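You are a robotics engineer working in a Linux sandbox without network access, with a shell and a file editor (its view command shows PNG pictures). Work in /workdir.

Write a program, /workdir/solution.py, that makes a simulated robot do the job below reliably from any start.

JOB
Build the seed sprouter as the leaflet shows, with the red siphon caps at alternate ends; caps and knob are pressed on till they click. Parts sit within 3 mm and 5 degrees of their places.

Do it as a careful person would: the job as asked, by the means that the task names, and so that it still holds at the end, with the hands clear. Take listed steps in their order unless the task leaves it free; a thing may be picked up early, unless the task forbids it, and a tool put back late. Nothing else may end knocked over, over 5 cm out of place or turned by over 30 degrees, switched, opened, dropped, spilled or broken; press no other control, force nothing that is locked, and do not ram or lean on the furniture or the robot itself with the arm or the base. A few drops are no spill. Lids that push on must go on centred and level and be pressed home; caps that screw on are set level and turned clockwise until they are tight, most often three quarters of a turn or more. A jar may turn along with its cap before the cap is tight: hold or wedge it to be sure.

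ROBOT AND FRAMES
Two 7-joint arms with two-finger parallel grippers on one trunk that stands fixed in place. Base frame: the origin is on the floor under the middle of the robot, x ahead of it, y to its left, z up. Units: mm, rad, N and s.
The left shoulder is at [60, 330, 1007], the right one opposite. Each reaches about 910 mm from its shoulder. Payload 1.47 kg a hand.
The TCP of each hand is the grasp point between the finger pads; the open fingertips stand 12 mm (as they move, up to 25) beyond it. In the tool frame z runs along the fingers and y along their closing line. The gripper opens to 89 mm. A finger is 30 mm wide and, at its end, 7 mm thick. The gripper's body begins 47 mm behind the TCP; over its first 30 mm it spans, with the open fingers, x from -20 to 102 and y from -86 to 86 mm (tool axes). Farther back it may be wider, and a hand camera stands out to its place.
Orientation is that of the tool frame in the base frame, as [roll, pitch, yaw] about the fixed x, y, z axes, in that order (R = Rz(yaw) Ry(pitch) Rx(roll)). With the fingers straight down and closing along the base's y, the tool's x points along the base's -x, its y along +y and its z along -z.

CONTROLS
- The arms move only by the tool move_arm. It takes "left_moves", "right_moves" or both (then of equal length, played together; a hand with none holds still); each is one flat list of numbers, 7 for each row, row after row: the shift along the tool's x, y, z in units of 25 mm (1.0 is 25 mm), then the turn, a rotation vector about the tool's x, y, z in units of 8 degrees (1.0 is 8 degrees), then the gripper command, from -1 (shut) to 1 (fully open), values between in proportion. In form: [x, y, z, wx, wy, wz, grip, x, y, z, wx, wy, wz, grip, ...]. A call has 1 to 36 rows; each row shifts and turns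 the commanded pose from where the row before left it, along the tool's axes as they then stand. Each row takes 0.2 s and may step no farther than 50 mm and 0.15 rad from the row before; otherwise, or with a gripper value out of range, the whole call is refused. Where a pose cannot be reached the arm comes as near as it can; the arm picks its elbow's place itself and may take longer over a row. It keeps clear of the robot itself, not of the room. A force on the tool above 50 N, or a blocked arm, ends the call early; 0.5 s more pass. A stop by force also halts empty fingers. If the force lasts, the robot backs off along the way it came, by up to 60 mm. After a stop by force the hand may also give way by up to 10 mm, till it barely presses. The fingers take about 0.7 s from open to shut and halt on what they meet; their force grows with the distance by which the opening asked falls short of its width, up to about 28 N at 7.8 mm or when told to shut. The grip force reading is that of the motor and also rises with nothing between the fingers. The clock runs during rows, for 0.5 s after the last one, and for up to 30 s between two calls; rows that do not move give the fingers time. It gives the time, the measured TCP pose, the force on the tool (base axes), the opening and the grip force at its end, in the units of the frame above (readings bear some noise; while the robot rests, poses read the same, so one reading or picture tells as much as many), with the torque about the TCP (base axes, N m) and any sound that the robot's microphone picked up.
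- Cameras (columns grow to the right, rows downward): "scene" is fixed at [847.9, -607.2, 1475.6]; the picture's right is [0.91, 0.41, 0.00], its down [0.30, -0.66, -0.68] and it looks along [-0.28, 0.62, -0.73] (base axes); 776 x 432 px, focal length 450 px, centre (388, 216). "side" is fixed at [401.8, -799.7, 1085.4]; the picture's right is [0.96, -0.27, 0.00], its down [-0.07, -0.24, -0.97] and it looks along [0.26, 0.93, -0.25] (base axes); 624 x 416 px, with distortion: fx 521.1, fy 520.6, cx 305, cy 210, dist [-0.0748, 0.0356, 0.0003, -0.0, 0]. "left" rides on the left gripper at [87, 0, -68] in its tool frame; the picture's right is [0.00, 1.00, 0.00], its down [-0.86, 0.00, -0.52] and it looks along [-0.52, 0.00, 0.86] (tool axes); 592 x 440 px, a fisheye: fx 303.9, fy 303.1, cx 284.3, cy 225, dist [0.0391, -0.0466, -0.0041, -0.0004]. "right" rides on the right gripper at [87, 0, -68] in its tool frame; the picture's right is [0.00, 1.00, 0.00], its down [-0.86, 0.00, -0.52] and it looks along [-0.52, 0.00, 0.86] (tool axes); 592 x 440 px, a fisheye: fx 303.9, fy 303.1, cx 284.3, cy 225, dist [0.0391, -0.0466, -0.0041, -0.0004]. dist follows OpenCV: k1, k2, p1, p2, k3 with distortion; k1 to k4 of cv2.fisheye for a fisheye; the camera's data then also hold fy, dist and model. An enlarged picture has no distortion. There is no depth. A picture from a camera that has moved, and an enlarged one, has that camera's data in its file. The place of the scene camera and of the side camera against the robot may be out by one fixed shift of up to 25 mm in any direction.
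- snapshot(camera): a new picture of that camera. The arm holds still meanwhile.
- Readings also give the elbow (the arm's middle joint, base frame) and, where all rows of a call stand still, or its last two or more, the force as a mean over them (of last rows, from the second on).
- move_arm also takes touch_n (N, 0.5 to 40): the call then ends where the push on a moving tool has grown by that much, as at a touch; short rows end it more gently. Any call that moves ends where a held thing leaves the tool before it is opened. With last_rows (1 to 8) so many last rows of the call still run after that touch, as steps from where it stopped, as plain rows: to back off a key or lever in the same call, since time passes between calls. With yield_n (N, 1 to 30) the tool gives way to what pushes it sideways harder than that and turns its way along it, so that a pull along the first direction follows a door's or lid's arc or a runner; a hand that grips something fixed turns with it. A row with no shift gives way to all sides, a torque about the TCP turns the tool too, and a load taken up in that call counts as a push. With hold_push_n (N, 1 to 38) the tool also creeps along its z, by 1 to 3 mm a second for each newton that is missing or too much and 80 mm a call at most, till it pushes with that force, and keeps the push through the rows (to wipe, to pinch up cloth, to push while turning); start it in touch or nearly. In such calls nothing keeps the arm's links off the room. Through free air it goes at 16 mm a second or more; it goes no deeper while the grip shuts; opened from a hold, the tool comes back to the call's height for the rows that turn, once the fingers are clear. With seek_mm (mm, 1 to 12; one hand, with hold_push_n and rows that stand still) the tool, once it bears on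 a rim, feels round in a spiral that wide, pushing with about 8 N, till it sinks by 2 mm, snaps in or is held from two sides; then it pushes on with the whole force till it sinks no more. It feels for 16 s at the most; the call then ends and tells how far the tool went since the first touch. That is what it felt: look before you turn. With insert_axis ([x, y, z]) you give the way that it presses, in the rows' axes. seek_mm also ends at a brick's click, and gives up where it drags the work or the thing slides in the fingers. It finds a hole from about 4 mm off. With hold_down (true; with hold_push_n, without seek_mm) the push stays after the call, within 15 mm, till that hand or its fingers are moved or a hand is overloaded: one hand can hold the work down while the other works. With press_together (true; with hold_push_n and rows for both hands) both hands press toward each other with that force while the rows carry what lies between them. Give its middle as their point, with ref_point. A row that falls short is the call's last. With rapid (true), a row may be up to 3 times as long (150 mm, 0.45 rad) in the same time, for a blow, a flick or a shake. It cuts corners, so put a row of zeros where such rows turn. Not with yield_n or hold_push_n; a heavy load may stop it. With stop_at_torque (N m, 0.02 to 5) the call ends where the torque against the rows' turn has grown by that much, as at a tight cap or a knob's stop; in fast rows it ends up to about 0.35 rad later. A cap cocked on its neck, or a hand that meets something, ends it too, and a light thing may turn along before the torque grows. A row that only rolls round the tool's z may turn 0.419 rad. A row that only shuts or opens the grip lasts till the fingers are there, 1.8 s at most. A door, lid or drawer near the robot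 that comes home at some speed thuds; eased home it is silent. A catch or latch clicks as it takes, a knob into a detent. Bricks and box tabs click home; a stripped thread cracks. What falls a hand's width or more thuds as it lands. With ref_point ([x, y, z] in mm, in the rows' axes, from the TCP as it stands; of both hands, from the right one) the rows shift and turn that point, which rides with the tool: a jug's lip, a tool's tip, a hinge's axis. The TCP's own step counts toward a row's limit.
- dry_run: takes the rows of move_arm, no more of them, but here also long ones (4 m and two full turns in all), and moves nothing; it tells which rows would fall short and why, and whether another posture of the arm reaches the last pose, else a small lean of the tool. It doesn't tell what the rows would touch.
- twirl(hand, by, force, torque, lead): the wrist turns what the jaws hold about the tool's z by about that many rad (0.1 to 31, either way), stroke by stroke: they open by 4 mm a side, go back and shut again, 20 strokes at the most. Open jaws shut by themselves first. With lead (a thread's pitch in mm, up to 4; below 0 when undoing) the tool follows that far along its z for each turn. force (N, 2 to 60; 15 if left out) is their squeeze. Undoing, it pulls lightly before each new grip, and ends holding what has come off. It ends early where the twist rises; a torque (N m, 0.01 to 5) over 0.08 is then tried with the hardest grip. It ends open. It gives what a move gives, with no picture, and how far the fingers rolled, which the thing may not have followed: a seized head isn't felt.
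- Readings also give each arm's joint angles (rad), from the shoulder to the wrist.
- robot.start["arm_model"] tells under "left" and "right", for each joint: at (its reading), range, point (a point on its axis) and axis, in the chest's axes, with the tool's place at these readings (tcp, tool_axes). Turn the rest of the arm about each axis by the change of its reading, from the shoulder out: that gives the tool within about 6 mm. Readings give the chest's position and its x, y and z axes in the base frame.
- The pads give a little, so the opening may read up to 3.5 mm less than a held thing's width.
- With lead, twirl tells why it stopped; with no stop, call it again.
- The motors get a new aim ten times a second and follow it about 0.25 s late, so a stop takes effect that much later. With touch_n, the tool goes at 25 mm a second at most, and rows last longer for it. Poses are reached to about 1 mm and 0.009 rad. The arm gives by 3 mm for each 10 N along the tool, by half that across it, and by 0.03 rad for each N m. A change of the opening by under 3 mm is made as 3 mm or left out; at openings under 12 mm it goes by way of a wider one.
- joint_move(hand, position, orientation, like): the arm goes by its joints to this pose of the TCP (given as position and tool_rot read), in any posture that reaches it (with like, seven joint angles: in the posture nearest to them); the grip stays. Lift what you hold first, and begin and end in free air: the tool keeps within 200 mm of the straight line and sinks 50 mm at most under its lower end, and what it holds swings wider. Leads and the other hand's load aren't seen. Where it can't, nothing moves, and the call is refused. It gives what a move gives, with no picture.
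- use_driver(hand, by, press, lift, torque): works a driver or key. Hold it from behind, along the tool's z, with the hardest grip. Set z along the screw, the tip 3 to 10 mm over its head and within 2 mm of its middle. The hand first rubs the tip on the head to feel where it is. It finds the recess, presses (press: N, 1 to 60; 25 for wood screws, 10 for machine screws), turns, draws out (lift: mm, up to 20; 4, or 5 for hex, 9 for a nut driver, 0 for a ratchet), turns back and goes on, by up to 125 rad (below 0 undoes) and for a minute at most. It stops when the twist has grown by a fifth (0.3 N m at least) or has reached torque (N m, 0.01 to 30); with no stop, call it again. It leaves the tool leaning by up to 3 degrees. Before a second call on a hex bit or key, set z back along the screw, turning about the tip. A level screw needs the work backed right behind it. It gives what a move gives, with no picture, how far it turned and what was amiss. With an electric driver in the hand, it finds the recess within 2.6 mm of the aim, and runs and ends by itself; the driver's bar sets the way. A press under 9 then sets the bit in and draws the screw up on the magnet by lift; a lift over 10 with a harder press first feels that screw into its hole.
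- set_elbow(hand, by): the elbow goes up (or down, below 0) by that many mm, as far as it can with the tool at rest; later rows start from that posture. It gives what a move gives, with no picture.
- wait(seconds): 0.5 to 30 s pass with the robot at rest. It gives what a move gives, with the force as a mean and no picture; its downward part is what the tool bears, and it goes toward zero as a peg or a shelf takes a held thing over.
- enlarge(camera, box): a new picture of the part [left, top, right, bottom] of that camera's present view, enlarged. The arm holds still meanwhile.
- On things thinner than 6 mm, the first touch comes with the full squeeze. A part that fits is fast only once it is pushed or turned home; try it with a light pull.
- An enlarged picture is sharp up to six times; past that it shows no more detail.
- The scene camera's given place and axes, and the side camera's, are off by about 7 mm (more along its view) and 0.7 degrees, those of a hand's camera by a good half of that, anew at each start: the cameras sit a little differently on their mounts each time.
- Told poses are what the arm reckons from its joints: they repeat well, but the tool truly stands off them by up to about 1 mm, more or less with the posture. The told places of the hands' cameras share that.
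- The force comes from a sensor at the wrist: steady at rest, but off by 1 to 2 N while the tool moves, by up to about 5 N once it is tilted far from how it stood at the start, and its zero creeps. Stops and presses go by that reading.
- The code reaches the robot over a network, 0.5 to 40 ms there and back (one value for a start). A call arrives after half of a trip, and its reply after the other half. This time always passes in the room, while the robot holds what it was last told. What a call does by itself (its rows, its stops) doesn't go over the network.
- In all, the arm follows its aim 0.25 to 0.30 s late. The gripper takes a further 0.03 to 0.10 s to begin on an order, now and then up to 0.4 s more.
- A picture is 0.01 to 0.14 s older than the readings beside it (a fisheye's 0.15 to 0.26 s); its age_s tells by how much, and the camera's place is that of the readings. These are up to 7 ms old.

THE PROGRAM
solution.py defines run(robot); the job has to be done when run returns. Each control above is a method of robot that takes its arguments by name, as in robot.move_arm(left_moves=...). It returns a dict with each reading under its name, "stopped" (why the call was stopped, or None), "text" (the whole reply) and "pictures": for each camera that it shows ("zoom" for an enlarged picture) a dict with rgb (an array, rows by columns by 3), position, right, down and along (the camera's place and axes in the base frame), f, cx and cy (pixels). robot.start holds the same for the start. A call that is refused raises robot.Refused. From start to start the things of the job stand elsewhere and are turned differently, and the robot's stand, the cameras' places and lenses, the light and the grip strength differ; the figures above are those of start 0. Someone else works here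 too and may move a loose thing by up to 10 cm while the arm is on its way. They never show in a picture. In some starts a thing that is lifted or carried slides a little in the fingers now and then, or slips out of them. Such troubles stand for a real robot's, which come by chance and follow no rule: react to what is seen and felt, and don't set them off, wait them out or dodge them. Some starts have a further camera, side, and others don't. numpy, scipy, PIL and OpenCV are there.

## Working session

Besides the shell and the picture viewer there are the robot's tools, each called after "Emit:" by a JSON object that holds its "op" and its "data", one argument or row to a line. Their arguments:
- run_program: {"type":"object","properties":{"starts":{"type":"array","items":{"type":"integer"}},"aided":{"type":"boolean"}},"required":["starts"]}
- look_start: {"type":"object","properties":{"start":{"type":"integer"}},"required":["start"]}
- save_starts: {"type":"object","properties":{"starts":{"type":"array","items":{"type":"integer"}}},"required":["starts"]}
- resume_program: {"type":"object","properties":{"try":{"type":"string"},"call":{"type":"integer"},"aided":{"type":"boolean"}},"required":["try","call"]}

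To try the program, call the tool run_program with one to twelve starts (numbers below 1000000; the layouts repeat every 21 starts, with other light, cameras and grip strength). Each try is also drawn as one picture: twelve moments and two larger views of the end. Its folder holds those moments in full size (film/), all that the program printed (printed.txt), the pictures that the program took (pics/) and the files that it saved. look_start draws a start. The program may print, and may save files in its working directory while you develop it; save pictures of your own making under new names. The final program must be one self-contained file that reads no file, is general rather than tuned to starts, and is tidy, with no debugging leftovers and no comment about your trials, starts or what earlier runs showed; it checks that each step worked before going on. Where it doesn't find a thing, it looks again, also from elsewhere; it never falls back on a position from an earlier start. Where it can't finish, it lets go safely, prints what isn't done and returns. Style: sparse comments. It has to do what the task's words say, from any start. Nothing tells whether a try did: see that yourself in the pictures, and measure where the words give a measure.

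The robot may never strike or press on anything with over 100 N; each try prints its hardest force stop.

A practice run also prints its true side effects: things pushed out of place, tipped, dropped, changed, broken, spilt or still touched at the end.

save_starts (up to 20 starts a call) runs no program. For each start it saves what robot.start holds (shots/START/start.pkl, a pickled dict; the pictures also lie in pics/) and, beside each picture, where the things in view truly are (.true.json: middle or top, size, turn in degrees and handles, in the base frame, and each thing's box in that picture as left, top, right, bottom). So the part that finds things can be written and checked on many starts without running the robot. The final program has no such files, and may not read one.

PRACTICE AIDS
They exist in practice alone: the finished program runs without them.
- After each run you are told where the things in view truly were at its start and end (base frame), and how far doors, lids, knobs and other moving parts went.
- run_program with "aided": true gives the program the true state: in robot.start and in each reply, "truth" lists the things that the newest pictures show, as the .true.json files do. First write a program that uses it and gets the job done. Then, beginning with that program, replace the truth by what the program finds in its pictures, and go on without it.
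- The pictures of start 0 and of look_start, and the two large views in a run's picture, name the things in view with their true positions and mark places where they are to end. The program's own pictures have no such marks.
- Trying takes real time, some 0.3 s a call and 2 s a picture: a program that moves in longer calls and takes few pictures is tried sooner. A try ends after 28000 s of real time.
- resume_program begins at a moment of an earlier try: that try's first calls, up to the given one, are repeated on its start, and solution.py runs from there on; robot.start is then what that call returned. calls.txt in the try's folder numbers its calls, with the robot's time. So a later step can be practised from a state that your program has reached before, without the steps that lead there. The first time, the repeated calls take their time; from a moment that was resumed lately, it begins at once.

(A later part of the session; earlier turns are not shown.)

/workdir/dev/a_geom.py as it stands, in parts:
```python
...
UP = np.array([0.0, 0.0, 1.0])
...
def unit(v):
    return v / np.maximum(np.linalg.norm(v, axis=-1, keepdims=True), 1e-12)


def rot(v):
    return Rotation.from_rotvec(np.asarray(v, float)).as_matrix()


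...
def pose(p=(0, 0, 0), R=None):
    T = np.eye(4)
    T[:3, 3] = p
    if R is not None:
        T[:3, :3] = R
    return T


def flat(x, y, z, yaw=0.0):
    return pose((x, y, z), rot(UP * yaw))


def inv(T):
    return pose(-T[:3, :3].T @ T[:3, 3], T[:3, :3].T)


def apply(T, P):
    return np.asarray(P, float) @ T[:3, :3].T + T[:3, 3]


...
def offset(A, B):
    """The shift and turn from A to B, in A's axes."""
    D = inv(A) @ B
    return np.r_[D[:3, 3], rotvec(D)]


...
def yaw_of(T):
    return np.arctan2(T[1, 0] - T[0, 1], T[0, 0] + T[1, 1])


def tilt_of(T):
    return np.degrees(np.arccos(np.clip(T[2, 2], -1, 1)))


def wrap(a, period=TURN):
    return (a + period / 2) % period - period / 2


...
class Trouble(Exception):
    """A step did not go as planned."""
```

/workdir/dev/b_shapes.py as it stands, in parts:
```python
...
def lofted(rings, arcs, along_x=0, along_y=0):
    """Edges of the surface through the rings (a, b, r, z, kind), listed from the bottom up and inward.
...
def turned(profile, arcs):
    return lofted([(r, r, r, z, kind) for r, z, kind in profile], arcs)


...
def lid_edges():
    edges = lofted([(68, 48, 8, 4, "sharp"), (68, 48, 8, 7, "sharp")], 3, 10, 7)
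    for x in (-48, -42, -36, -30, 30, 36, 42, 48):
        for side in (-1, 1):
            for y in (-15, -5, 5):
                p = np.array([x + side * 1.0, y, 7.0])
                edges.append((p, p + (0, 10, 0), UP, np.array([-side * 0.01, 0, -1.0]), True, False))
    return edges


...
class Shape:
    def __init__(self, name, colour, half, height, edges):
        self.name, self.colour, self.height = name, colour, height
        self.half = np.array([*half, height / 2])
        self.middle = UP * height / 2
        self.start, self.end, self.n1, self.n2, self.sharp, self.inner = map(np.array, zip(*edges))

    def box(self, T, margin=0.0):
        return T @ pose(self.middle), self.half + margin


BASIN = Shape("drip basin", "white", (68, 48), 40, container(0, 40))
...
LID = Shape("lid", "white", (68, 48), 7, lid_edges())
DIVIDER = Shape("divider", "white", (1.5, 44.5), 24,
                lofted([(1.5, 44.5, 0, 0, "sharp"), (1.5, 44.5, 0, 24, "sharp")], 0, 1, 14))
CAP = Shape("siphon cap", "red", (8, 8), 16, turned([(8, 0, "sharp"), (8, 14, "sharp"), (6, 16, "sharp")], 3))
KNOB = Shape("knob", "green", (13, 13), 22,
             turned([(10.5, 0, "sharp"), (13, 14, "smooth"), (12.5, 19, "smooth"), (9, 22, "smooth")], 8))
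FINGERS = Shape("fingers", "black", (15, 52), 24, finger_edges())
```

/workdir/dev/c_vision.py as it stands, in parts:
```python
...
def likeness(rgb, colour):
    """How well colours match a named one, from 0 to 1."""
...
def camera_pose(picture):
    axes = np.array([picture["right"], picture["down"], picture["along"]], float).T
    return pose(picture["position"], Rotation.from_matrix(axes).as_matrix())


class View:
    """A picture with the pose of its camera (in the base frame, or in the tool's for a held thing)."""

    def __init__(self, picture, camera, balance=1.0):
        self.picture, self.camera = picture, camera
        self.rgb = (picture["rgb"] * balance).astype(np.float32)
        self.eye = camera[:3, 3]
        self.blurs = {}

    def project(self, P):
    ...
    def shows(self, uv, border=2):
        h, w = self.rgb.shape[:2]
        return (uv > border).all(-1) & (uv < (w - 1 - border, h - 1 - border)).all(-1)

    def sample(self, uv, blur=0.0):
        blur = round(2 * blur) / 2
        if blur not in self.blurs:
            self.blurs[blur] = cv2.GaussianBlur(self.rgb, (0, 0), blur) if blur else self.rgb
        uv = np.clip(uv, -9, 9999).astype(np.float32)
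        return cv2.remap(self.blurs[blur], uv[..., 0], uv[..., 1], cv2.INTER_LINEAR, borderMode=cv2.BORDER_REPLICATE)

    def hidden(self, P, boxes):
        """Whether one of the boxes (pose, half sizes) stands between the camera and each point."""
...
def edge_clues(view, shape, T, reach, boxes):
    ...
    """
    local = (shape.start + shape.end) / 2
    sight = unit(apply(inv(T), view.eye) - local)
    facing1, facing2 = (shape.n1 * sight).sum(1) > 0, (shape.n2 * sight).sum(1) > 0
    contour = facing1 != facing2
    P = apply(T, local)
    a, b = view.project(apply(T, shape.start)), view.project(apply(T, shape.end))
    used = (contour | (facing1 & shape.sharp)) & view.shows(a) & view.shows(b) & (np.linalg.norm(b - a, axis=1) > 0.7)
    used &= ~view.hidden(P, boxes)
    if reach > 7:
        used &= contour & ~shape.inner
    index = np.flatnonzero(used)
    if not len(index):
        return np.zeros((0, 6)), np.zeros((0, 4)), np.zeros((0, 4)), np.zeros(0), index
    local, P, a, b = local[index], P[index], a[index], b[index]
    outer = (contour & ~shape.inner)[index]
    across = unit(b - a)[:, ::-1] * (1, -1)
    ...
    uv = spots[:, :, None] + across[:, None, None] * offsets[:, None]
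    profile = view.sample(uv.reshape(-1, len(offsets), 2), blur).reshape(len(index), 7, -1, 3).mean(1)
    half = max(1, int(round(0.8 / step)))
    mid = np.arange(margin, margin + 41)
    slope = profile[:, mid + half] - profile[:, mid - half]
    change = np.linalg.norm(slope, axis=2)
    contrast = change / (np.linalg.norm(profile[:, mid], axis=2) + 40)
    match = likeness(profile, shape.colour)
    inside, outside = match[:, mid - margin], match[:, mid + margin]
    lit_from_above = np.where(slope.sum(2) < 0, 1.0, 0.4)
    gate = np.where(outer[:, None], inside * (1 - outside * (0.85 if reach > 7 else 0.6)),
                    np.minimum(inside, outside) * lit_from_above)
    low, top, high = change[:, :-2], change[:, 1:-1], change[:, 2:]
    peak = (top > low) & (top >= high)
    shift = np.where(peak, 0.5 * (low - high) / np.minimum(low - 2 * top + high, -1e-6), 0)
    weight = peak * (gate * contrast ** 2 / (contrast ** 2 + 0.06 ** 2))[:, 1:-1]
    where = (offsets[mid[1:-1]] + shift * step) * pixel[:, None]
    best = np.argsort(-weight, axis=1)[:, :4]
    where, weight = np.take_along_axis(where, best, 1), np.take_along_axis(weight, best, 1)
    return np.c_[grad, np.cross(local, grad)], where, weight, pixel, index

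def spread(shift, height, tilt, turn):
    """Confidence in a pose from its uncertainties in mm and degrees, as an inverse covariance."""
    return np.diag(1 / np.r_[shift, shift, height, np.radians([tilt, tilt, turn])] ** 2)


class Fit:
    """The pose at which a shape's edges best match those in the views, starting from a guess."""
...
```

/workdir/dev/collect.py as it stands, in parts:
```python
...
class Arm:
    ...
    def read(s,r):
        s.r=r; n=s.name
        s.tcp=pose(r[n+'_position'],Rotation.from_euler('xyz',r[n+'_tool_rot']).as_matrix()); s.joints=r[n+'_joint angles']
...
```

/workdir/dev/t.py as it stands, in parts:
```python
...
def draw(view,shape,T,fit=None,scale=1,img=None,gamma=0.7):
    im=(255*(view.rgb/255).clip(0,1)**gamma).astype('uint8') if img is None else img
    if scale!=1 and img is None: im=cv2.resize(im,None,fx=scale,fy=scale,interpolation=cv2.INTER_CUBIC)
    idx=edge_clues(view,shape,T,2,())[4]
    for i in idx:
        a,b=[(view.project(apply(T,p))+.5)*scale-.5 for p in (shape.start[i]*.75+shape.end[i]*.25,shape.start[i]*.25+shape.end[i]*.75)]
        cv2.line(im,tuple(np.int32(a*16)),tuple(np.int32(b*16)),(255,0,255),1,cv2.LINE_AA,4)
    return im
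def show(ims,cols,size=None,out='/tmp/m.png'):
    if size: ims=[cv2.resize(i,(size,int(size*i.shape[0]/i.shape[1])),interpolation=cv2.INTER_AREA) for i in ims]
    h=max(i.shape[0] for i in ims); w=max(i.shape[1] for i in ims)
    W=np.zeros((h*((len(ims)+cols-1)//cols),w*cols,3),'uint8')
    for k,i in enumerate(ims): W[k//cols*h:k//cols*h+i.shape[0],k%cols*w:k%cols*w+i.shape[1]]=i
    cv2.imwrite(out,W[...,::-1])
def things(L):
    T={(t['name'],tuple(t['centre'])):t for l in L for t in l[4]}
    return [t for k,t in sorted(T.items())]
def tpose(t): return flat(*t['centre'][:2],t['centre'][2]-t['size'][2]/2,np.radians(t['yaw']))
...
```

View /tmp/m.png

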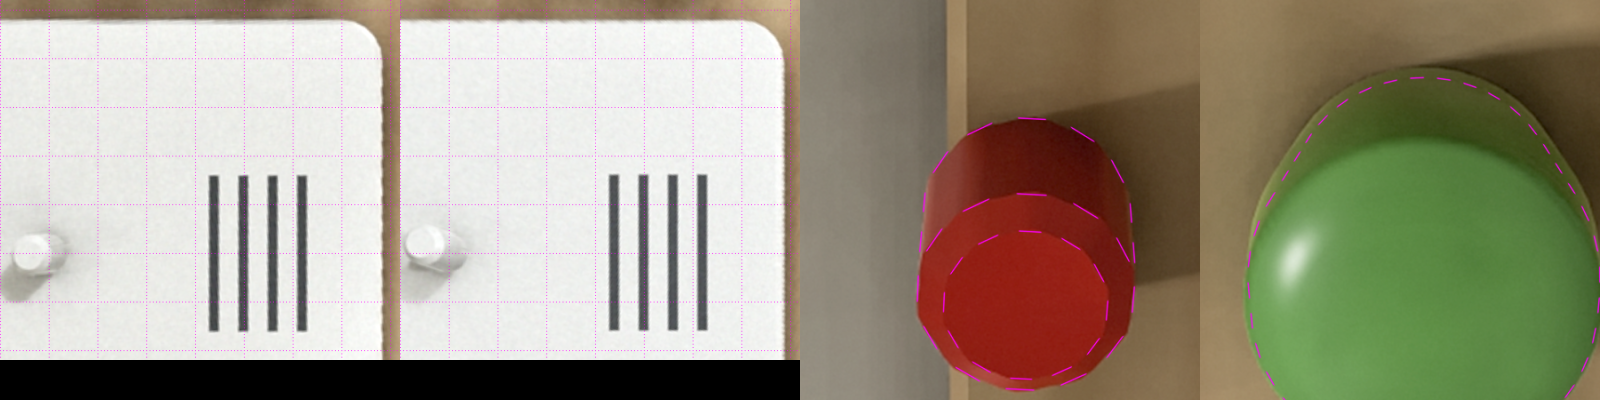

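```bash
cd /workdir
python3 - <<'E'
s=open('dev/b_shapes.py').read()
s=s.replace('(68, 48, 8, 4, "sharp"), (68, 48, 8, 7, "sharp")','(68, 48, 8, 5, "sharp"), (68, 48, 8, 8, "sharp")').replace('(-48, -42, -36, -30, 30, 36, 42, 48)','(-52, -46, -40, -34, 34, 40, 46, 52)').replace('y, 7.0]','y, 8.0]').replace('(68, 48), 7, lid','(68, 48), 8, lid')
s+='''BOARD = Shape("board", "wood", (150, 410), 16,
              lofted([(150, 410, 6, 0, "sharp"), (150, 410, 6, 16, "sharp")], 1, 12, 32))
'''
open('dev/b_shapes.py','w').write(s)
s=open('dev/c_vision.py').read()
s=s.replace('''    inside, outside = match[:, mid - margin], match[:, mid + margin]
''','''    inside, outside = match[:, mid - margin], match[:, mid + margin]
    if shape.glossy:
        deeper = view.sample(centre[:, None] + across[:, None] * (offsets[mid] - 1.3 / pixel[:, None])[..., None], blur)
        inside = np.maximum(inside, likeness(deeper, shape.colour))
''')
open('dev/c_vision.py','w').write(s)
s=open('dev/b_shapes.py').read()
s=s.replace('half, height, edges):','half, height, edges, glossy=False):').replace('self.name, self.colour, self.height = name, colour, height','self.name, self.colour, self.height, self.glossy = name, colour, height, glossy')
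s=s.replace('(9, 22, "smooth")], 8))','(9, 22, "smooth")], 8), True)')
open('dev/b_shapes.py','w').write(s)
E
cat >> dev/t.py <<'E'
def fcal(L,h):
    l=[l for l in L if l[0]=='fingers' and l[1]==h][0]
    C=inv(l[2])@camera_pose(l[3]); v=View(l[3],C)
    f=Fit([v],FINGERS,np.eye(4),spread(8,8,.4,.4),(12,8,5,3,1.5,1))
    return inv(C)@inv(f.pose)@C
E
cat > /tmp/x.py <<'E'
exec(open('/workdir/dev/t.py').read())
V=[]
for s,run in ((0,'006_start0'),(4,'006_start4'),(14,'006_start14')):
    L=pickle.load(open(f'/workdir/runs/{run}/log.pkl','rb')); X=fcal(L,'right')
    t=[t for t in things(L) if t['name']=='lid knob'][0]; T=tpose(t)
    if s==14: T=T@pose((0,0,22),rot((np.pi,0,0)))
    V+=[(View(l[3],camera_pose(l[3])@X),T) for l in L if l[0]=='lid knob']
import json
c=json.load(open('/workdir/runs/003_start1/pics/006_zoom.json')); c['rgb']=cv2.imread('/workdir/runs/003_start1/pics/006_zoom.png')[...,::-1]
V.append((View(c,camera_pose(c)),flat(635,-255,756)))
R=[]
for r0 in (10.5,11,11.5):
  for zm in (13,14,15,16,17):
    for rt in (8,9,10,11):
      S=Shape('k','green',(13,13),22,turned([(r0,0,'sharp'),(13,zm,'smooth'),(rt,22,'smooth')],8),True)
      F=[Fit([v],S,T,spread(20,5,.3,.3),(8,4,2,1,.6),tries=10) for v,T in V]
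      R.append((np.mean([f.score for f in F]).round(3),r0,zm,rt,np.array([offset(T,f.pose)[2] for f,(v,T) in zip(F,V)])))
for r in sorted(R,key=lambda r:-r[0])[:5]: print(r)
_,r0,zm,rt,_=sorted(R,key=lambda r:-r[0])[0]
S=Shape('k','green',(13,13),22,turned([(r0,0,'sharp'),(13,zm,'smooth'),(rt,22,'smooth')],8),True)
show([draw(v,S,Fit([v],S,T,spread(20,5,.3,.3),(8,4,2,1,.6)).pose)[120:490,110:480] for v,T in [V[i] for i in (1,3,5,6)]],4)
E
python3 /tmp/x.py
```

```text
(np.float64(0.63), 11, 17, 8, array([ 2.04,  1.18,  1.64,  2.25, -1.62, -1.21,  2.38]))
(np.float64(0.63), 11, 17, 9, array([ 2.04,  1.18,  1.64,  2.25, -1.62, -1.21,  2.38]))
(np.float64(0.625), 11, 17, 10, array([ 2.04,  1.18,  1.64,  2.25, -1.62, -1.21,  1.13]))
(np.float64(0.603), 11, 17, 11, array([ 2.04,  0.89,  1.64,  1.98, -1.62, -1.21, -3.42]))
(np.float64(0.593), 11.5, 17, 8, array([ 0.95, -0.75,  1.29,  1.39,  0.86,  0.3 ,  0.01]))
```

View /tmp/m.png

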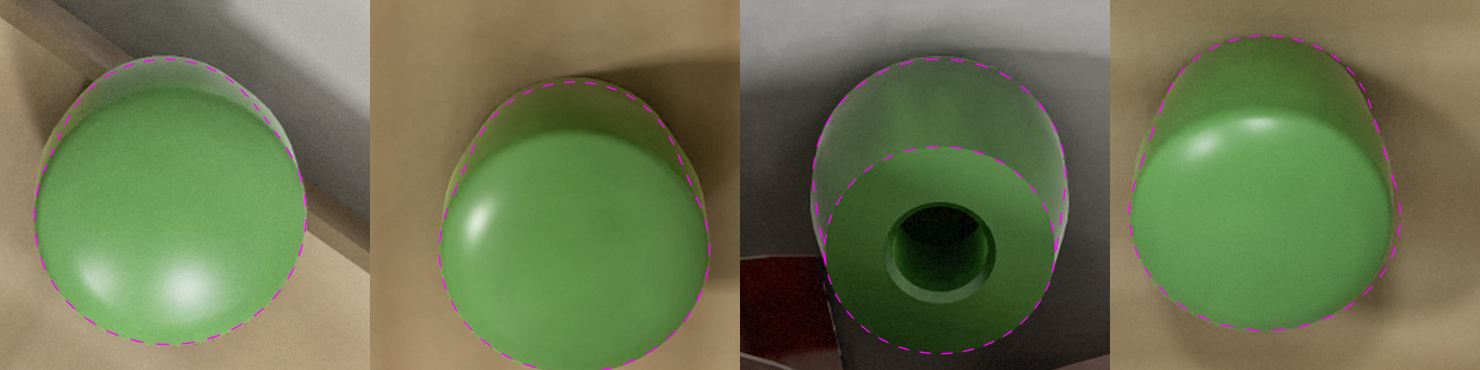

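```bash
cd /workdir; python3 - <<'E'
s=open('/tmp/x.py').read()
s=s[:s.index('R=[]')]+'''R=[]
for zm in (9,10,11,12,13,14):
    for r2,z2 in ((12,18),(12.5,18),(12,19),(12.5,19),(11.5,19),(11.5,20),(12,20),(11,20)):
      S=Shape('k','green',(13,13),22,turned([(11,0,'sharp'),(13,zm,'smooth'),(r2,z2,'smooth'),(8.5,22,'smooth')],8),True)
      F=[Fit([v],S,T,spread(20,5,.3,.3),(8,4,2,1,.6),tries=10) for v,T in V]
      R.append((np.mean([f.score for f in F]).round(3),zm,r2,z2,np.array([offset(T,f.pose)[2] for f,(v,T) in zip(F,V)]),np.mean([np.sqrt((f.support*f.miss**2).sum()/f.support.sum()) for f in F]).round(3)))
for r in sorted(R,key=lambda r:-r[0])[:5]: print(r)
'''
open('/tmp/x.py','w').write(s)
E
python3 /tmp/x.py
cat > dev/d_survey.py <<'E'


# Finding the parts in pictures taken from above.

CELL = 2.0
GRID = np.dstack(np.meshgrid(np.arange(430, 961, CELL), np.arange(-640, 900, CELL), indexing="ij"))


def plan_views(views, z, boxes, stride=1):
    """The pictures laid out on the plane at height z, and how far each can be trusted there."""
    grid = GRID[::stride, ::stride]
    P = np.dstack([grid, np.full(grid.shape[:2], z)])
    for view in views:
        uv = view.project(P)
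        sight = unit(P - view.eye)
        seen = view.shows(uv) & (sight @ view.camera[:3, 2] > 0.58) & ~view.hidden(P, [*boxes, *view.hand])
        yield view.sample(uv), seen * np.clip(-sight[..., 2], 0, 1) ** 4


def colour_map(views, colour, z, boxes=(), stride=1):
    total = weight = 0
    for rgb, trust in plan_views(views, z, boxes, stride):
        total, weight = total + likeness(rgb, colour) * trust, weight + trust
    return (total / (weight + 1e-3)).astype(np.float32)


def footprint(T, half, margin=0.0):
    return (np.abs((GRID - T[:2, 3]) @ rot(UP * yaw_of(T))[:2, :2]) < np.add(half[:2], margin)).all(-1)


def match_rectangle(image, half, border, yaws, cell=CELL, penalty=0.6):
    """For each cell, how well a filled rectangle with an empty border fits there, and at which turn."""
    n = int((np.hypot(*half) + border) / cell) + 2
    xy = np.dstack(np.mgrid[-n:n + 1, -n:n + 1]) * cell
    scores = []
    for yaw in yaws:
        outside = (np.abs(xy @ rot(UP * yaw)[:2, :2]) - half).max(-1)
        inner, ring = outside < 0, (outside > border / 3) & (outside < border)
        kernel = inner / inner.sum() - penalty * ring / ring.sum()
        scores.append(cv2.filter2D(image, -1, kernel.astype(np.float32), borderType=cv2.BORDER_CONSTANT))
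    return np.max(scores, 0), np.asarray(yaws)[np.argmax(scores, 0)]


def rectangles(image, half, border, z, count, least, **options):
    image = image.copy()
    found = []
    for _ in range(count):
        score, yaw = match_rectangle(image, half, border, np.radians(np.arange(0, 180, 5)), **options)
        for T in found:
            score[footprint(T, half, min(half) + 4)] = 0
        cell = np.unravel_index(np.argmax(score), score.shape)
        if score[cell] < least:
            break
        found.append(flat(*GRID[cell], z, yaw[cell]))
        image[footprint(found[-1], half, 4)] = 0
    return found


def find_board(views):
    """The pose of the board's underside, with x across it and away from the robot."""
    best = (-1, None)
    for z in np.arange(690, 830, 10):
        wood = colour_map(views, "wood", z, stride=3)
        score, yaw = match_rectangle(wood, BOARD.half[:2], 24, np.radians(np.arange(-8, 9, 2)), 3 * CELL, 1.0)
        cell = np.unravel_index(np.argmax(score), score.shape)
        if score[cell] > best[0]:
            best = score[cell], flat(*GRID[::3, ::3][cell], z - BOARD.height, yaw[cell])
    fit = Fit(views, BOARD, best[1], spread(15, 15, 0.05, 2), (20, 12, 8, 8))
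    if fit.score < 0.25:
        raise Trouble("the board is not in sight")
    return flat(*fit.pose[:3, 3], yaw_of(fit.pose))


def fit_container(views, shape, guess, boxes=()):
    """Fits a basin, tray, tank or lid that may be leaning off the board's edge."""
    trust = spread(15, 8, 10, 12)
    starts = [guess @ pose(shape.middle) @ pose(R=rot(np.radians(lean))) @ pose(-shape.middle)
              for lean in ((0, 0, 0), (12, 0, 0), (-12, 0, 0), (0, 12, 0), (0, -12, 0))]
    fits = [Fit(views, shape, guess, trust, (14, 9, 6, 4, 3), boxes, start, 20) for start in starts]
    return max(fits, key=lambda fit: fit.merit)


def blobs(views, shape, z, boxes, free):
    """Places where something of a small part's colour and size shows, the best first."""
    found = []
    size = np.pi * shape.half[0] ** 2 / CELL ** 2
    for rgb, trust in plan_views(views, z, boxes):
        mask = (likeness(rgb, shape.colour) > 0.5) & (trust > 0.15)
        count, _, stats, centres = cv2.connectedComponentsWithStats(mask.astype(np.uint8))
        for (*_, area), (column, row) in zip(stats[1:], centres[1:]):
            cell = int(round(row)), int(round(column))
            if 0.15 * size < area < 3.5 * size and free[cell]:
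                found.append((min(area / size, 1) * trust[cell], GRID[cell]))
    places = []
    for _, xy in sorted(found, key=lambda item: -item[0]):
        if all(np.linalg.norm(xy - other) > 1.7 * shape.half[0] for other in places):
            places.append(xy)
    return [flat(*xy, z - shape.height / 2) for xy in places]


def find_parts(views, board, wanted, stack):
    """Rough poses of loose parts, as {shape: [pose, ...]} with the likeliest first."""
    z = board[2, 3] + BOARD.height
    boxes = [stack] if stack else []
    behind = footprint(board @ pose((BOARD.half[0] + 115, 0, 0)), (100, 200))
    free = ~behind & ~footprint(*stack, 6) if stack else ~behind
    on_board = footprint(board, BOARD.half, -3)
    found = {shape: [] for shape in (BASIN, TRAY, TANK, LID, DIVIDER, CAP, KNOB)}

    def keep(shape, fits, least):
        for fit in sorted(fits, key=lambda fit: -fit.score):
            apart = all(np.linalg.norm(fit.pose[:2, 3] - T[:2, 3]) > 12 for T in found[shape])
            if fit.score > least and apart and len(found[shape]) < wanted[shape] + 3 * (shape.half[0] < 20):
                found[shape].append(fit.pose)

    for shape in (TRAY, TANK):
        image = colour_map(views, shape.colour, z + 22, boxes) * free
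        guesses = rectangles(image, shape.half[:2], 16, z, wanted[shape], 0.4)
        keep(shape, [fit_container(views, shape, T, boxes) for T in guesses], 0.2)
    guesses = rectangles(colour_map(views, "white", z + 12, boxes) * free * on_board, LID.half[:2], 16, z, 3, 0.3)
    pairs = [(fit_container(views, BASIN, T, boxes), fit_container(views, LID, T, boxes)) for T in guesses]
    keep(BASIN, [basin for basin, lid in pairs if basin.score > lid.score], 0.3)
    keep(LID, [lid for basin, lid in pairs if basin.score <= lid.score], 0.3)
    for shape in (BASIN, TRAY, TANK, LID):
        for T in found[shape]:
            free &= ~footprint(T, shape.half, 5)
            boxes.append(shape.box(T))
    if wanted[DIVIDER]:
        image = colour_map(views, "white", z + DIVIDER.height, boxes) * free * on_board
        guesses = rectangles(image, (2.5, 44), 14, z, wanted[DIVIDER] + 1, 0.15, penalty=0.8)
        keep(DIVIDER, [Fit(views, DIVIDER, T, spread(6, 2, 2, 5), (6, 4, 3), boxes) for T in guesses], 0.25)
    for shape in (CAP, KNOB):
        guesses = blobs(views, shape, z + 4, boxes, free) if wanted[shape] else []
        keep(shape, [Fit(views, shape, T, spread(8, 10, 1, 1), (10, 8, 4, 3), boxes) for T in guesses], 0.1)
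    return found
E
python3 - <<'E'
s=open('/workdir/dev/c_vision.py').read()
s=s.replace('''    def __init__(self, picture, camera, balance=1.0):
        self.picture, self.camera = picture, camera
''','''    def __init__(self, picture, camera, hand=(), balance=1.0):
        self.picture, self.camera, self.hand = picture, camera, hand
''')
s=s.replace('used &= ~view.hidden(P, boxes)','used &= ~view.hidden(P, [*boxes, *view.hand])')
open('/workdir/dev/c_vision.py','w').write(s)
s=open('/workdir/dev/b_shapes.py').read()
s+='''

def tip_reach(gap):
    """How far the fingertips stand beyond the TCP."""
    return np.interp(gap, (25, 45, 65, 80, 89), (25.2, 23.9, 20.5, 16, 12))


def hand_boxes(T, gap):
    """Boxes round what the hand's own camera sees of it."""
    tip = tip_reach(gap)
    parts = [((0, 0, -80), (34, 90, 35))]
    for side in (-1, 1):
        parts += [((0, side * (gap / 2 + 4.2), tip - 21), (15.5, 3.8, 21.5)),
                  ((0, side * (gap / 2 + 7), tip - 29), (12, 6.5, 21.5)),
                  ((0, side * (gap / 2 + 28), tip - 62), (13, 28, 22))]
    return [(T @ pose(centre), np.array(half, float)) for centre, half in parts]
'''
open('/workdir/dev/b_shapes.py','w').write(s)
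E
cat > /tmp/y.py <<'E'
exec(open('/workdir/dev/t.py').read())
import time
NM={'drip basin':BASIN,'seed tray':TRAY,'water tank':TANK,'sprouter lid':LID,'divider':DIVIDER,'siphon cap':CAP,'lid knob':KNOB}
for s in (0,4,14):
    L=pickle.load(open(f'/workdir/runs/006_start{s}/log.pkl','rb'))
    X={h:fcal(L,h) for h in ('left','right')}
    V=[View(l[3],camera_pose(l[3])@X[l[1]],hand_boxes(l[2],88.8)) for l in L if l[0]=='survey']
    t0=time.time(); B=find_board([V[1],V[4]]); print(s,'board',B[:3,3],np.degrees(yaw_of(B)),time.time()-t0)
    F=find_parts(V,B,{BASIN:1,TRAY:3,TANK:1,LID:1,DIVIDER:3,CAP:3,KNOB:1},None); print(time.time()-t0)
    for sh,Ts in F.items():
        o=[]
        for T in Ts:
            c=apply(T,sh.middle); t=min([t for t in things(L) if NM.get(t['name']) is sh],key=lambda t:np.linalg.norm(c-t['centre']))
            o.append('%s y%.0f t%.0f/%d'%(np.round(c-t['centre']).astype(int),np.degrees(wrap(yaw_of(T)-np.radians(t['yaw']),np.pi)),tilt_of(T),t['tilt']))
        print('  ',sh.name,'; '.join(o))
E
python3 /tmp/y.py
```

```text
(np.float64(0.666), 11, 12.5, 18, array([ 4.34,  2.88,  4.7 ,  4.53, -1.78, -1.27,  1.67]), np.float64(0.044))
(np.float64(0.662), 12, 12.5, 18, array([ 5.17,  3.33,  5.38,  4.79, -1.78, -1.47,  0.97]), np.float64(0.046))
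(np.float64(0.649), 11, 12.5, 19, array([ 2.29,  0.61,  2.47,  2.21, -1.34, -0.76, -1.98]), np.float64(0.042))
(np.float64(0.646), 12, 12.5, 19, array([ 3.09,  1.22,  3.42,  2.67, -1.41, -0.89, -1.53]), np.float64(0.05))
(np.float64(0.645), 13, 12.5, 18, array([ 5.24,  2.91,  5.07,  4.55, -1.76, -1.34,  1.88]), np.float64(0.049))
0 board [672.02  17.49 738.01] 0.4957973836314747 0.9690673351287842
19.108495712280273
   drip basin [0 2 0] y-0 t0/0
   seed tray [1 2 0] y0 t2/0; [0 3 0] y1 t1/0; [1 2 1] y0 t1/0
   water tank [-1  1  0] y0 t13/11
   lid [-2  1 -3] y-0 t1/0
   divider [ 93 180  -2] y89 t7/0; [ 93 278  -1] y90 t5/0; [-2  2 -2] y-0 t1/0; [90 92 -2] y90 t1/0
   siphon cap [-1  2 -1] y90 t0/0; [-1  2  1] y-45 t0/0; [0 2 1] y29 t0/0; [ 142 -215  -15] y90 t0/0
   knob [ 20 666 -16] y-5 t0/0; [-32 476 -11] y-5 t0/0; [ 19 698 -13] y-5 t0/0; [-1  1 -2] y-5 t0/0
4 board [673.36 170.05 739.69] -0.23084476048662714 0.9019432067871094
18.163873434066772
   drip basin [-1 -1  2] y-0 t1/0
   seed tray [ 0 -1  0] y-0 t1/0; [ 0 -2  0] y1 t17/15; [ 0 -1  0] y-1 t1/0
   water tank [ 1 -1  1] y-1 t13/12
   lid [-2  0 -2] y-1 t1/0
   divider [89 87  0] y88 t1/0; [-2  0  3] y-0 t2/0; [88 -3  0] y90 t2/0; [88 -6 -1] y89 t4/0
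   siphon cap [-1  0  1] y67 t0/0; [-1  0  2] y77 t0/0; [-1  0  2] y31 t0/0; [  98 -224    5] y31 t0/0
   knob [177 589 -16] y-31 t0/0; [119 609  10] y-31 t0/0; [-2  0  2] y-31 t1/0; [-42 436   4] y-31 t0/0
14 board [673.02 169.96 737.37] 0.03705329665730575 0.8730018138885498
19.08951425552368
   drip basin [0 0 1] y0 t0/0
   seed tray [-1  0 -1] y0 t1/0; [-1  0  0] y0 t1/0; [-1  2 -4] y-1 t11/11
   water tank [-1  0 -1] y1 t1/0
   lid [ 0  0 -4] y0 t1/0
   divider [0 0 0] y-0 t1/0; [ 0  0 -1] y-0 t1/0; [0 0 0] y-0 t3/0; [90 -6 -7] y-90 t12/0
   siphon cap [0 0 1] y74 t0/0; [0 0 1] y0 t0/0; [0 0 1] y33 t0/0; [  40 -168    5] y74 t0/0
   knob [ 46 620   7] y25 t0/180; [0 1 0] y25 t1/180; [ 64 923   1] y25 t0/180; [-87 633   5] y25 t0/180
```

```bash
cd /workdir; ls; ls dev; cat dev/a_geom.py dev/b_shapes.py
```

```text
dev
pics
runs
shots
solution.py
start0
a_geom.py
b_shapes.py
base0.py
c_vision.py
collect.py
d_survey.py
mont.py
t.py
"""Builds the seed sprouter: basin, three trays with cap and divider, tank, lid and knob."""
import cv2
import numpy as np
from scipy.spatial.transform import Rotation

UP = np.array([0.0, 0.0, 1.0])
TURN = 2 * np.pi


def unit(v):
    return v / np.maximum(np.linalg.norm(v, axis=-1, keepdims=True), 1e-12)


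def rot(v):
    return Rotation.from_rotvec(np.asarray(v, float)).as_matrix()


def rotvec(R):
    return Rotation.from_matrix(R[:3, :3]).as_rotvec()


def pose(p=(0, 0, 0), R=None):
    T = np.eye(4)
    T[:3, 3] = p
    if R is not None:
        T[:3, :3] = R
    return T


def flat(x, y, z, yaw=0.0):
    return pose((x, y, z), rot(UP * yaw))


def inv(T):
    return pose(-T[:3, :3].T @ T[:3, 3], T[:3, :3].T)


def apply(T, P):
    return np.asarray(P, float) @ T[:3, :3].T + T[:3, 3]


def nudge(d):
    return pose(d[:3], rot(d[3:]))


def offset(A, B):
    """The shift and turn from A to B, in A's axes."""
    D = inv(A) @ B
    return np.r_[D[:3, 3], rotvec(D)]


def shifted(T, v):
    return pose(T[:3, 3] + v, T[:3, :3])


def raised(T, h):
    return shifted(T, UP * h)


def at_height(T, z):
    return raised(T, z - T[2, 3])


def yaw_of(T):
    return np.arctan2(T[1, 0] - T[0, 1], T[0, 0] + T[1, 1])


def tilt_of(T):
    return np.degrees(np.arccos(np.clip(T[2, 2], -1, 1)))


def wrap(a, period=TURN):
    return (a + period / 2) % period - period / 2


def hand_down(yaw, lean=0.0):
    """Tool axes with the fingers down; a positive lean raises the camera's side (degrees)."""
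    return rot(UP * np.radians(yaw)) @ np.diag([-1.0, 1.0, -1.0]) @ rot((0, np.radians(lean), 0))


class Trouble(Exception):
    """A step did not go as planned."""


# Parts. Each has its origin in the middle of its underside, z up; a tray's post is at its +x end.

def outline(a, b, r, arcs, along_x, along_y):
    """Corner points of a rounded rectangle with half sizes a and b, anticlockwise."""
    centres = np.array([(1, 1), (-1, 1), (-1, -1), (1, -1), (1, 1)]) * (a - r, b - r)
    points = []
    for k in range(4):
        turns = (k + np.arange(arcs + 1) / max(arcs, 1)) * np.pi / 2
        arc = r * np.c_[np.cos(turns), np.sin(turns)]
        steps = along_y if k % 2 else along_x
        points += list(centres[k] + arc[:-1])
        points += [centres[k] + (centres[k + 1] - centres[k]) * i / steps + arc[-1] for i in range(steps)]
    return np.array(points)


def lofted(rings, arcs, along_x=0, along_y=0):
    """Edges of the surface through the rings (a, b, r, z, kind), listed from the bottom up and inward.

    An edge is (start, end, normal of one face, normal of the other, sharp, within the outline).
    """
    V = np.array([np.c_[p, np.full(len(p), z)] for a, b, r, z, _ in rings
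                  for p in [outline(a, b, r, arcs, along_x, along_y)]])
    W = np.roll(V, -1, axis=1)
    N = unit(np.cross(W[:-1] - V[:-1], V[1:] - V[:-1]))
    ends = np.broadcast_to(UP, V[:1].shape)
    N = np.concatenate([-ends, N, ends])
    edges = []
    for i, (*_, kind) in enumerate(rings):
        for j in range(V.shape[1]):
            if kind != "hidden":
                edges.append((V[i, j], W[i, j], N[i, j], N[i + 1, j], kind != "smooth", kind == "inner"))
            if i and kind != "inner" and "hidden" != kind and N[i, j] @ N[i, j - 1] < 0.9999:
                count = int(np.ceil(np.linalg.norm(V[i, j] - V[i - 1, j]) / 7))
                cuts = np.linspace(V[i - 1, j], V[i, j], count + 1)
                edges += [(p, q, N[i, j - 1], N[i, j], arcs == 0, False) for p, q in zip(cuts, cuts[1:])]
    return edges


def turned(profile, arcs):
    return lofted([(r, r, r, z, kind) for r, z, kind in profile], arcs)


def container(foot, height):
    return lofted([(68, 48, 8, foot, "sharp"), (68, 48, 8, height, "sharp"),
                   (66.3, 46.3, 6.3, height, "inner"), (65, 45, 5, height - 1.3, "inner"),
                   (65, 45, 5, foot + 2, "hidden")], 3, 10, 7)


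def lid_edges():
    edges = lofted([(68, 48, 8, 5, "sharp"), (68, 48, 8, 8, "sharp")], 3, 10, 7)
    for x in (-52, -46, -40, -34, 34, 40, 46, 52):
        for side in (-1, 1):
            for y in (-15, -5, 5):
                p = np.array([x + side * 1.0, y, 8.0])
                edges.append((p, p + (0, 10, 0), UP, np.array([-side * 0.01, 0, -1.0]), True, False))
    return edges


def finger_edges():
    """The outline of the open fingers in the tool frame, as the hand's camera sees it."""
    lines = [((15, 52.1, 8), (15, 52.1, -7), (0, 1, 0), (1, 0, 0)),
             ((13.8, 47.2, 11.7), (13.8, 51, 11.7), (0, 0, 1), (1, 0, 0)),
             ((10, 44.6, 10.8), (-10, 44.6, 10.8), (0, 0, 1), (0, -1, 0)),
             ((-14.6, 44.6, 6), (-14.6, 44.6, -22), (-1, 0, 0), (0, -1, 0))]
    edges = []
    for mirror in ((1, 1, 1), (1, -1, 1)):
        for a, b, n1, n2 in np.array(lines, float) * mirror:
            cuts = np.linspace(a, b, 6)
            edges += [(p, q, n1, n2, True, False) for p, q in zip(cuts, cuts[1:])]
    return edges


class Shape:
    def __init__(self, name, colour, half, height, edges, glossy=False):
        self.name, self.colour, self.height, self.glossy = name, colour, height, glossy
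        self.half = np.array([*half, height / 2])
        self.middle = UP * height / 2
        self.start, self.end, self.n1, self.n2, self.sharp, self.inner = map(np.array, zip(*edges))

    def box(self, T, margin=0.0):
        return T @ pose(self.middle), self.half + margin


BASIN = Shape("drip basin", "white", (68, 48), 40, container(0, 40))
TRAY = Shape("seed tray", "green", (68, 48), 38, container(5, 38))
TANK = Shape("water tank", "blue", (68, 48), 38, container(5, 38))
LID = Shape("lid", "white", (68, 48), 8, lid_edges())
DIVIDER = Shape("divider", "white", (1.5, 44.5), 24,
                lofted([(1.5, 44.5, 0, 0, "sharp"), (1.5, 44.5, 0, 24, "sharp")], 0, 1, 14))
CAP = Shape("siphon cap", "red", (8, 8), 16, turned([(8, 0, "sharp"), (8, 14, "sharp"), (6, 16, "sharp")], 3))
KNOB = Shape("knob", "green", (13, 13), 22,
             turned([(10.5, 0, "sharp"), (13, 14, "smooth"), (12.5, 19, "smooth"), (9, 22, "smooth")], 8), True)
FINGERS = Shape("fingers", "black", (15, 52), 24, finger_edges())
BOARD = Shape("board", "wood", (150, 410), 16,
              lofted([(150, 410, 6, 0, "sharp"), (150, 410, 6, 16, "sharp")], 1, 12, 32))


def tip_reach(gap):
    """How far the fingertips stand beyond the TCP."""
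    return np.interp(gap, (25, 45, 65, 80, 89), (25.2, 23.9, 20.5, 16, 12))


def hand_boxes(T, gap):
    """Boxes round what the hand's own camera sees of it."""
    tip = tip_reach(gap)
    parts = [((0, 0, -80), (34, 90, 35))]
    for side in (-1, 1):
        parts += [((0, side * (gap / 2 + 4.2), tip - 21), (15.5, 3.8, 21.5)),
                  ((0, side * (gap / 2 + 7), tip - 29), (12, 6.5, 21.5)),
                  ((0, side * (gap / 2 + 28), tip - 62), (13, 28, 22))]
    return [(T @ pose(centre), np.array(half, float)) for centre, half in parts]
```

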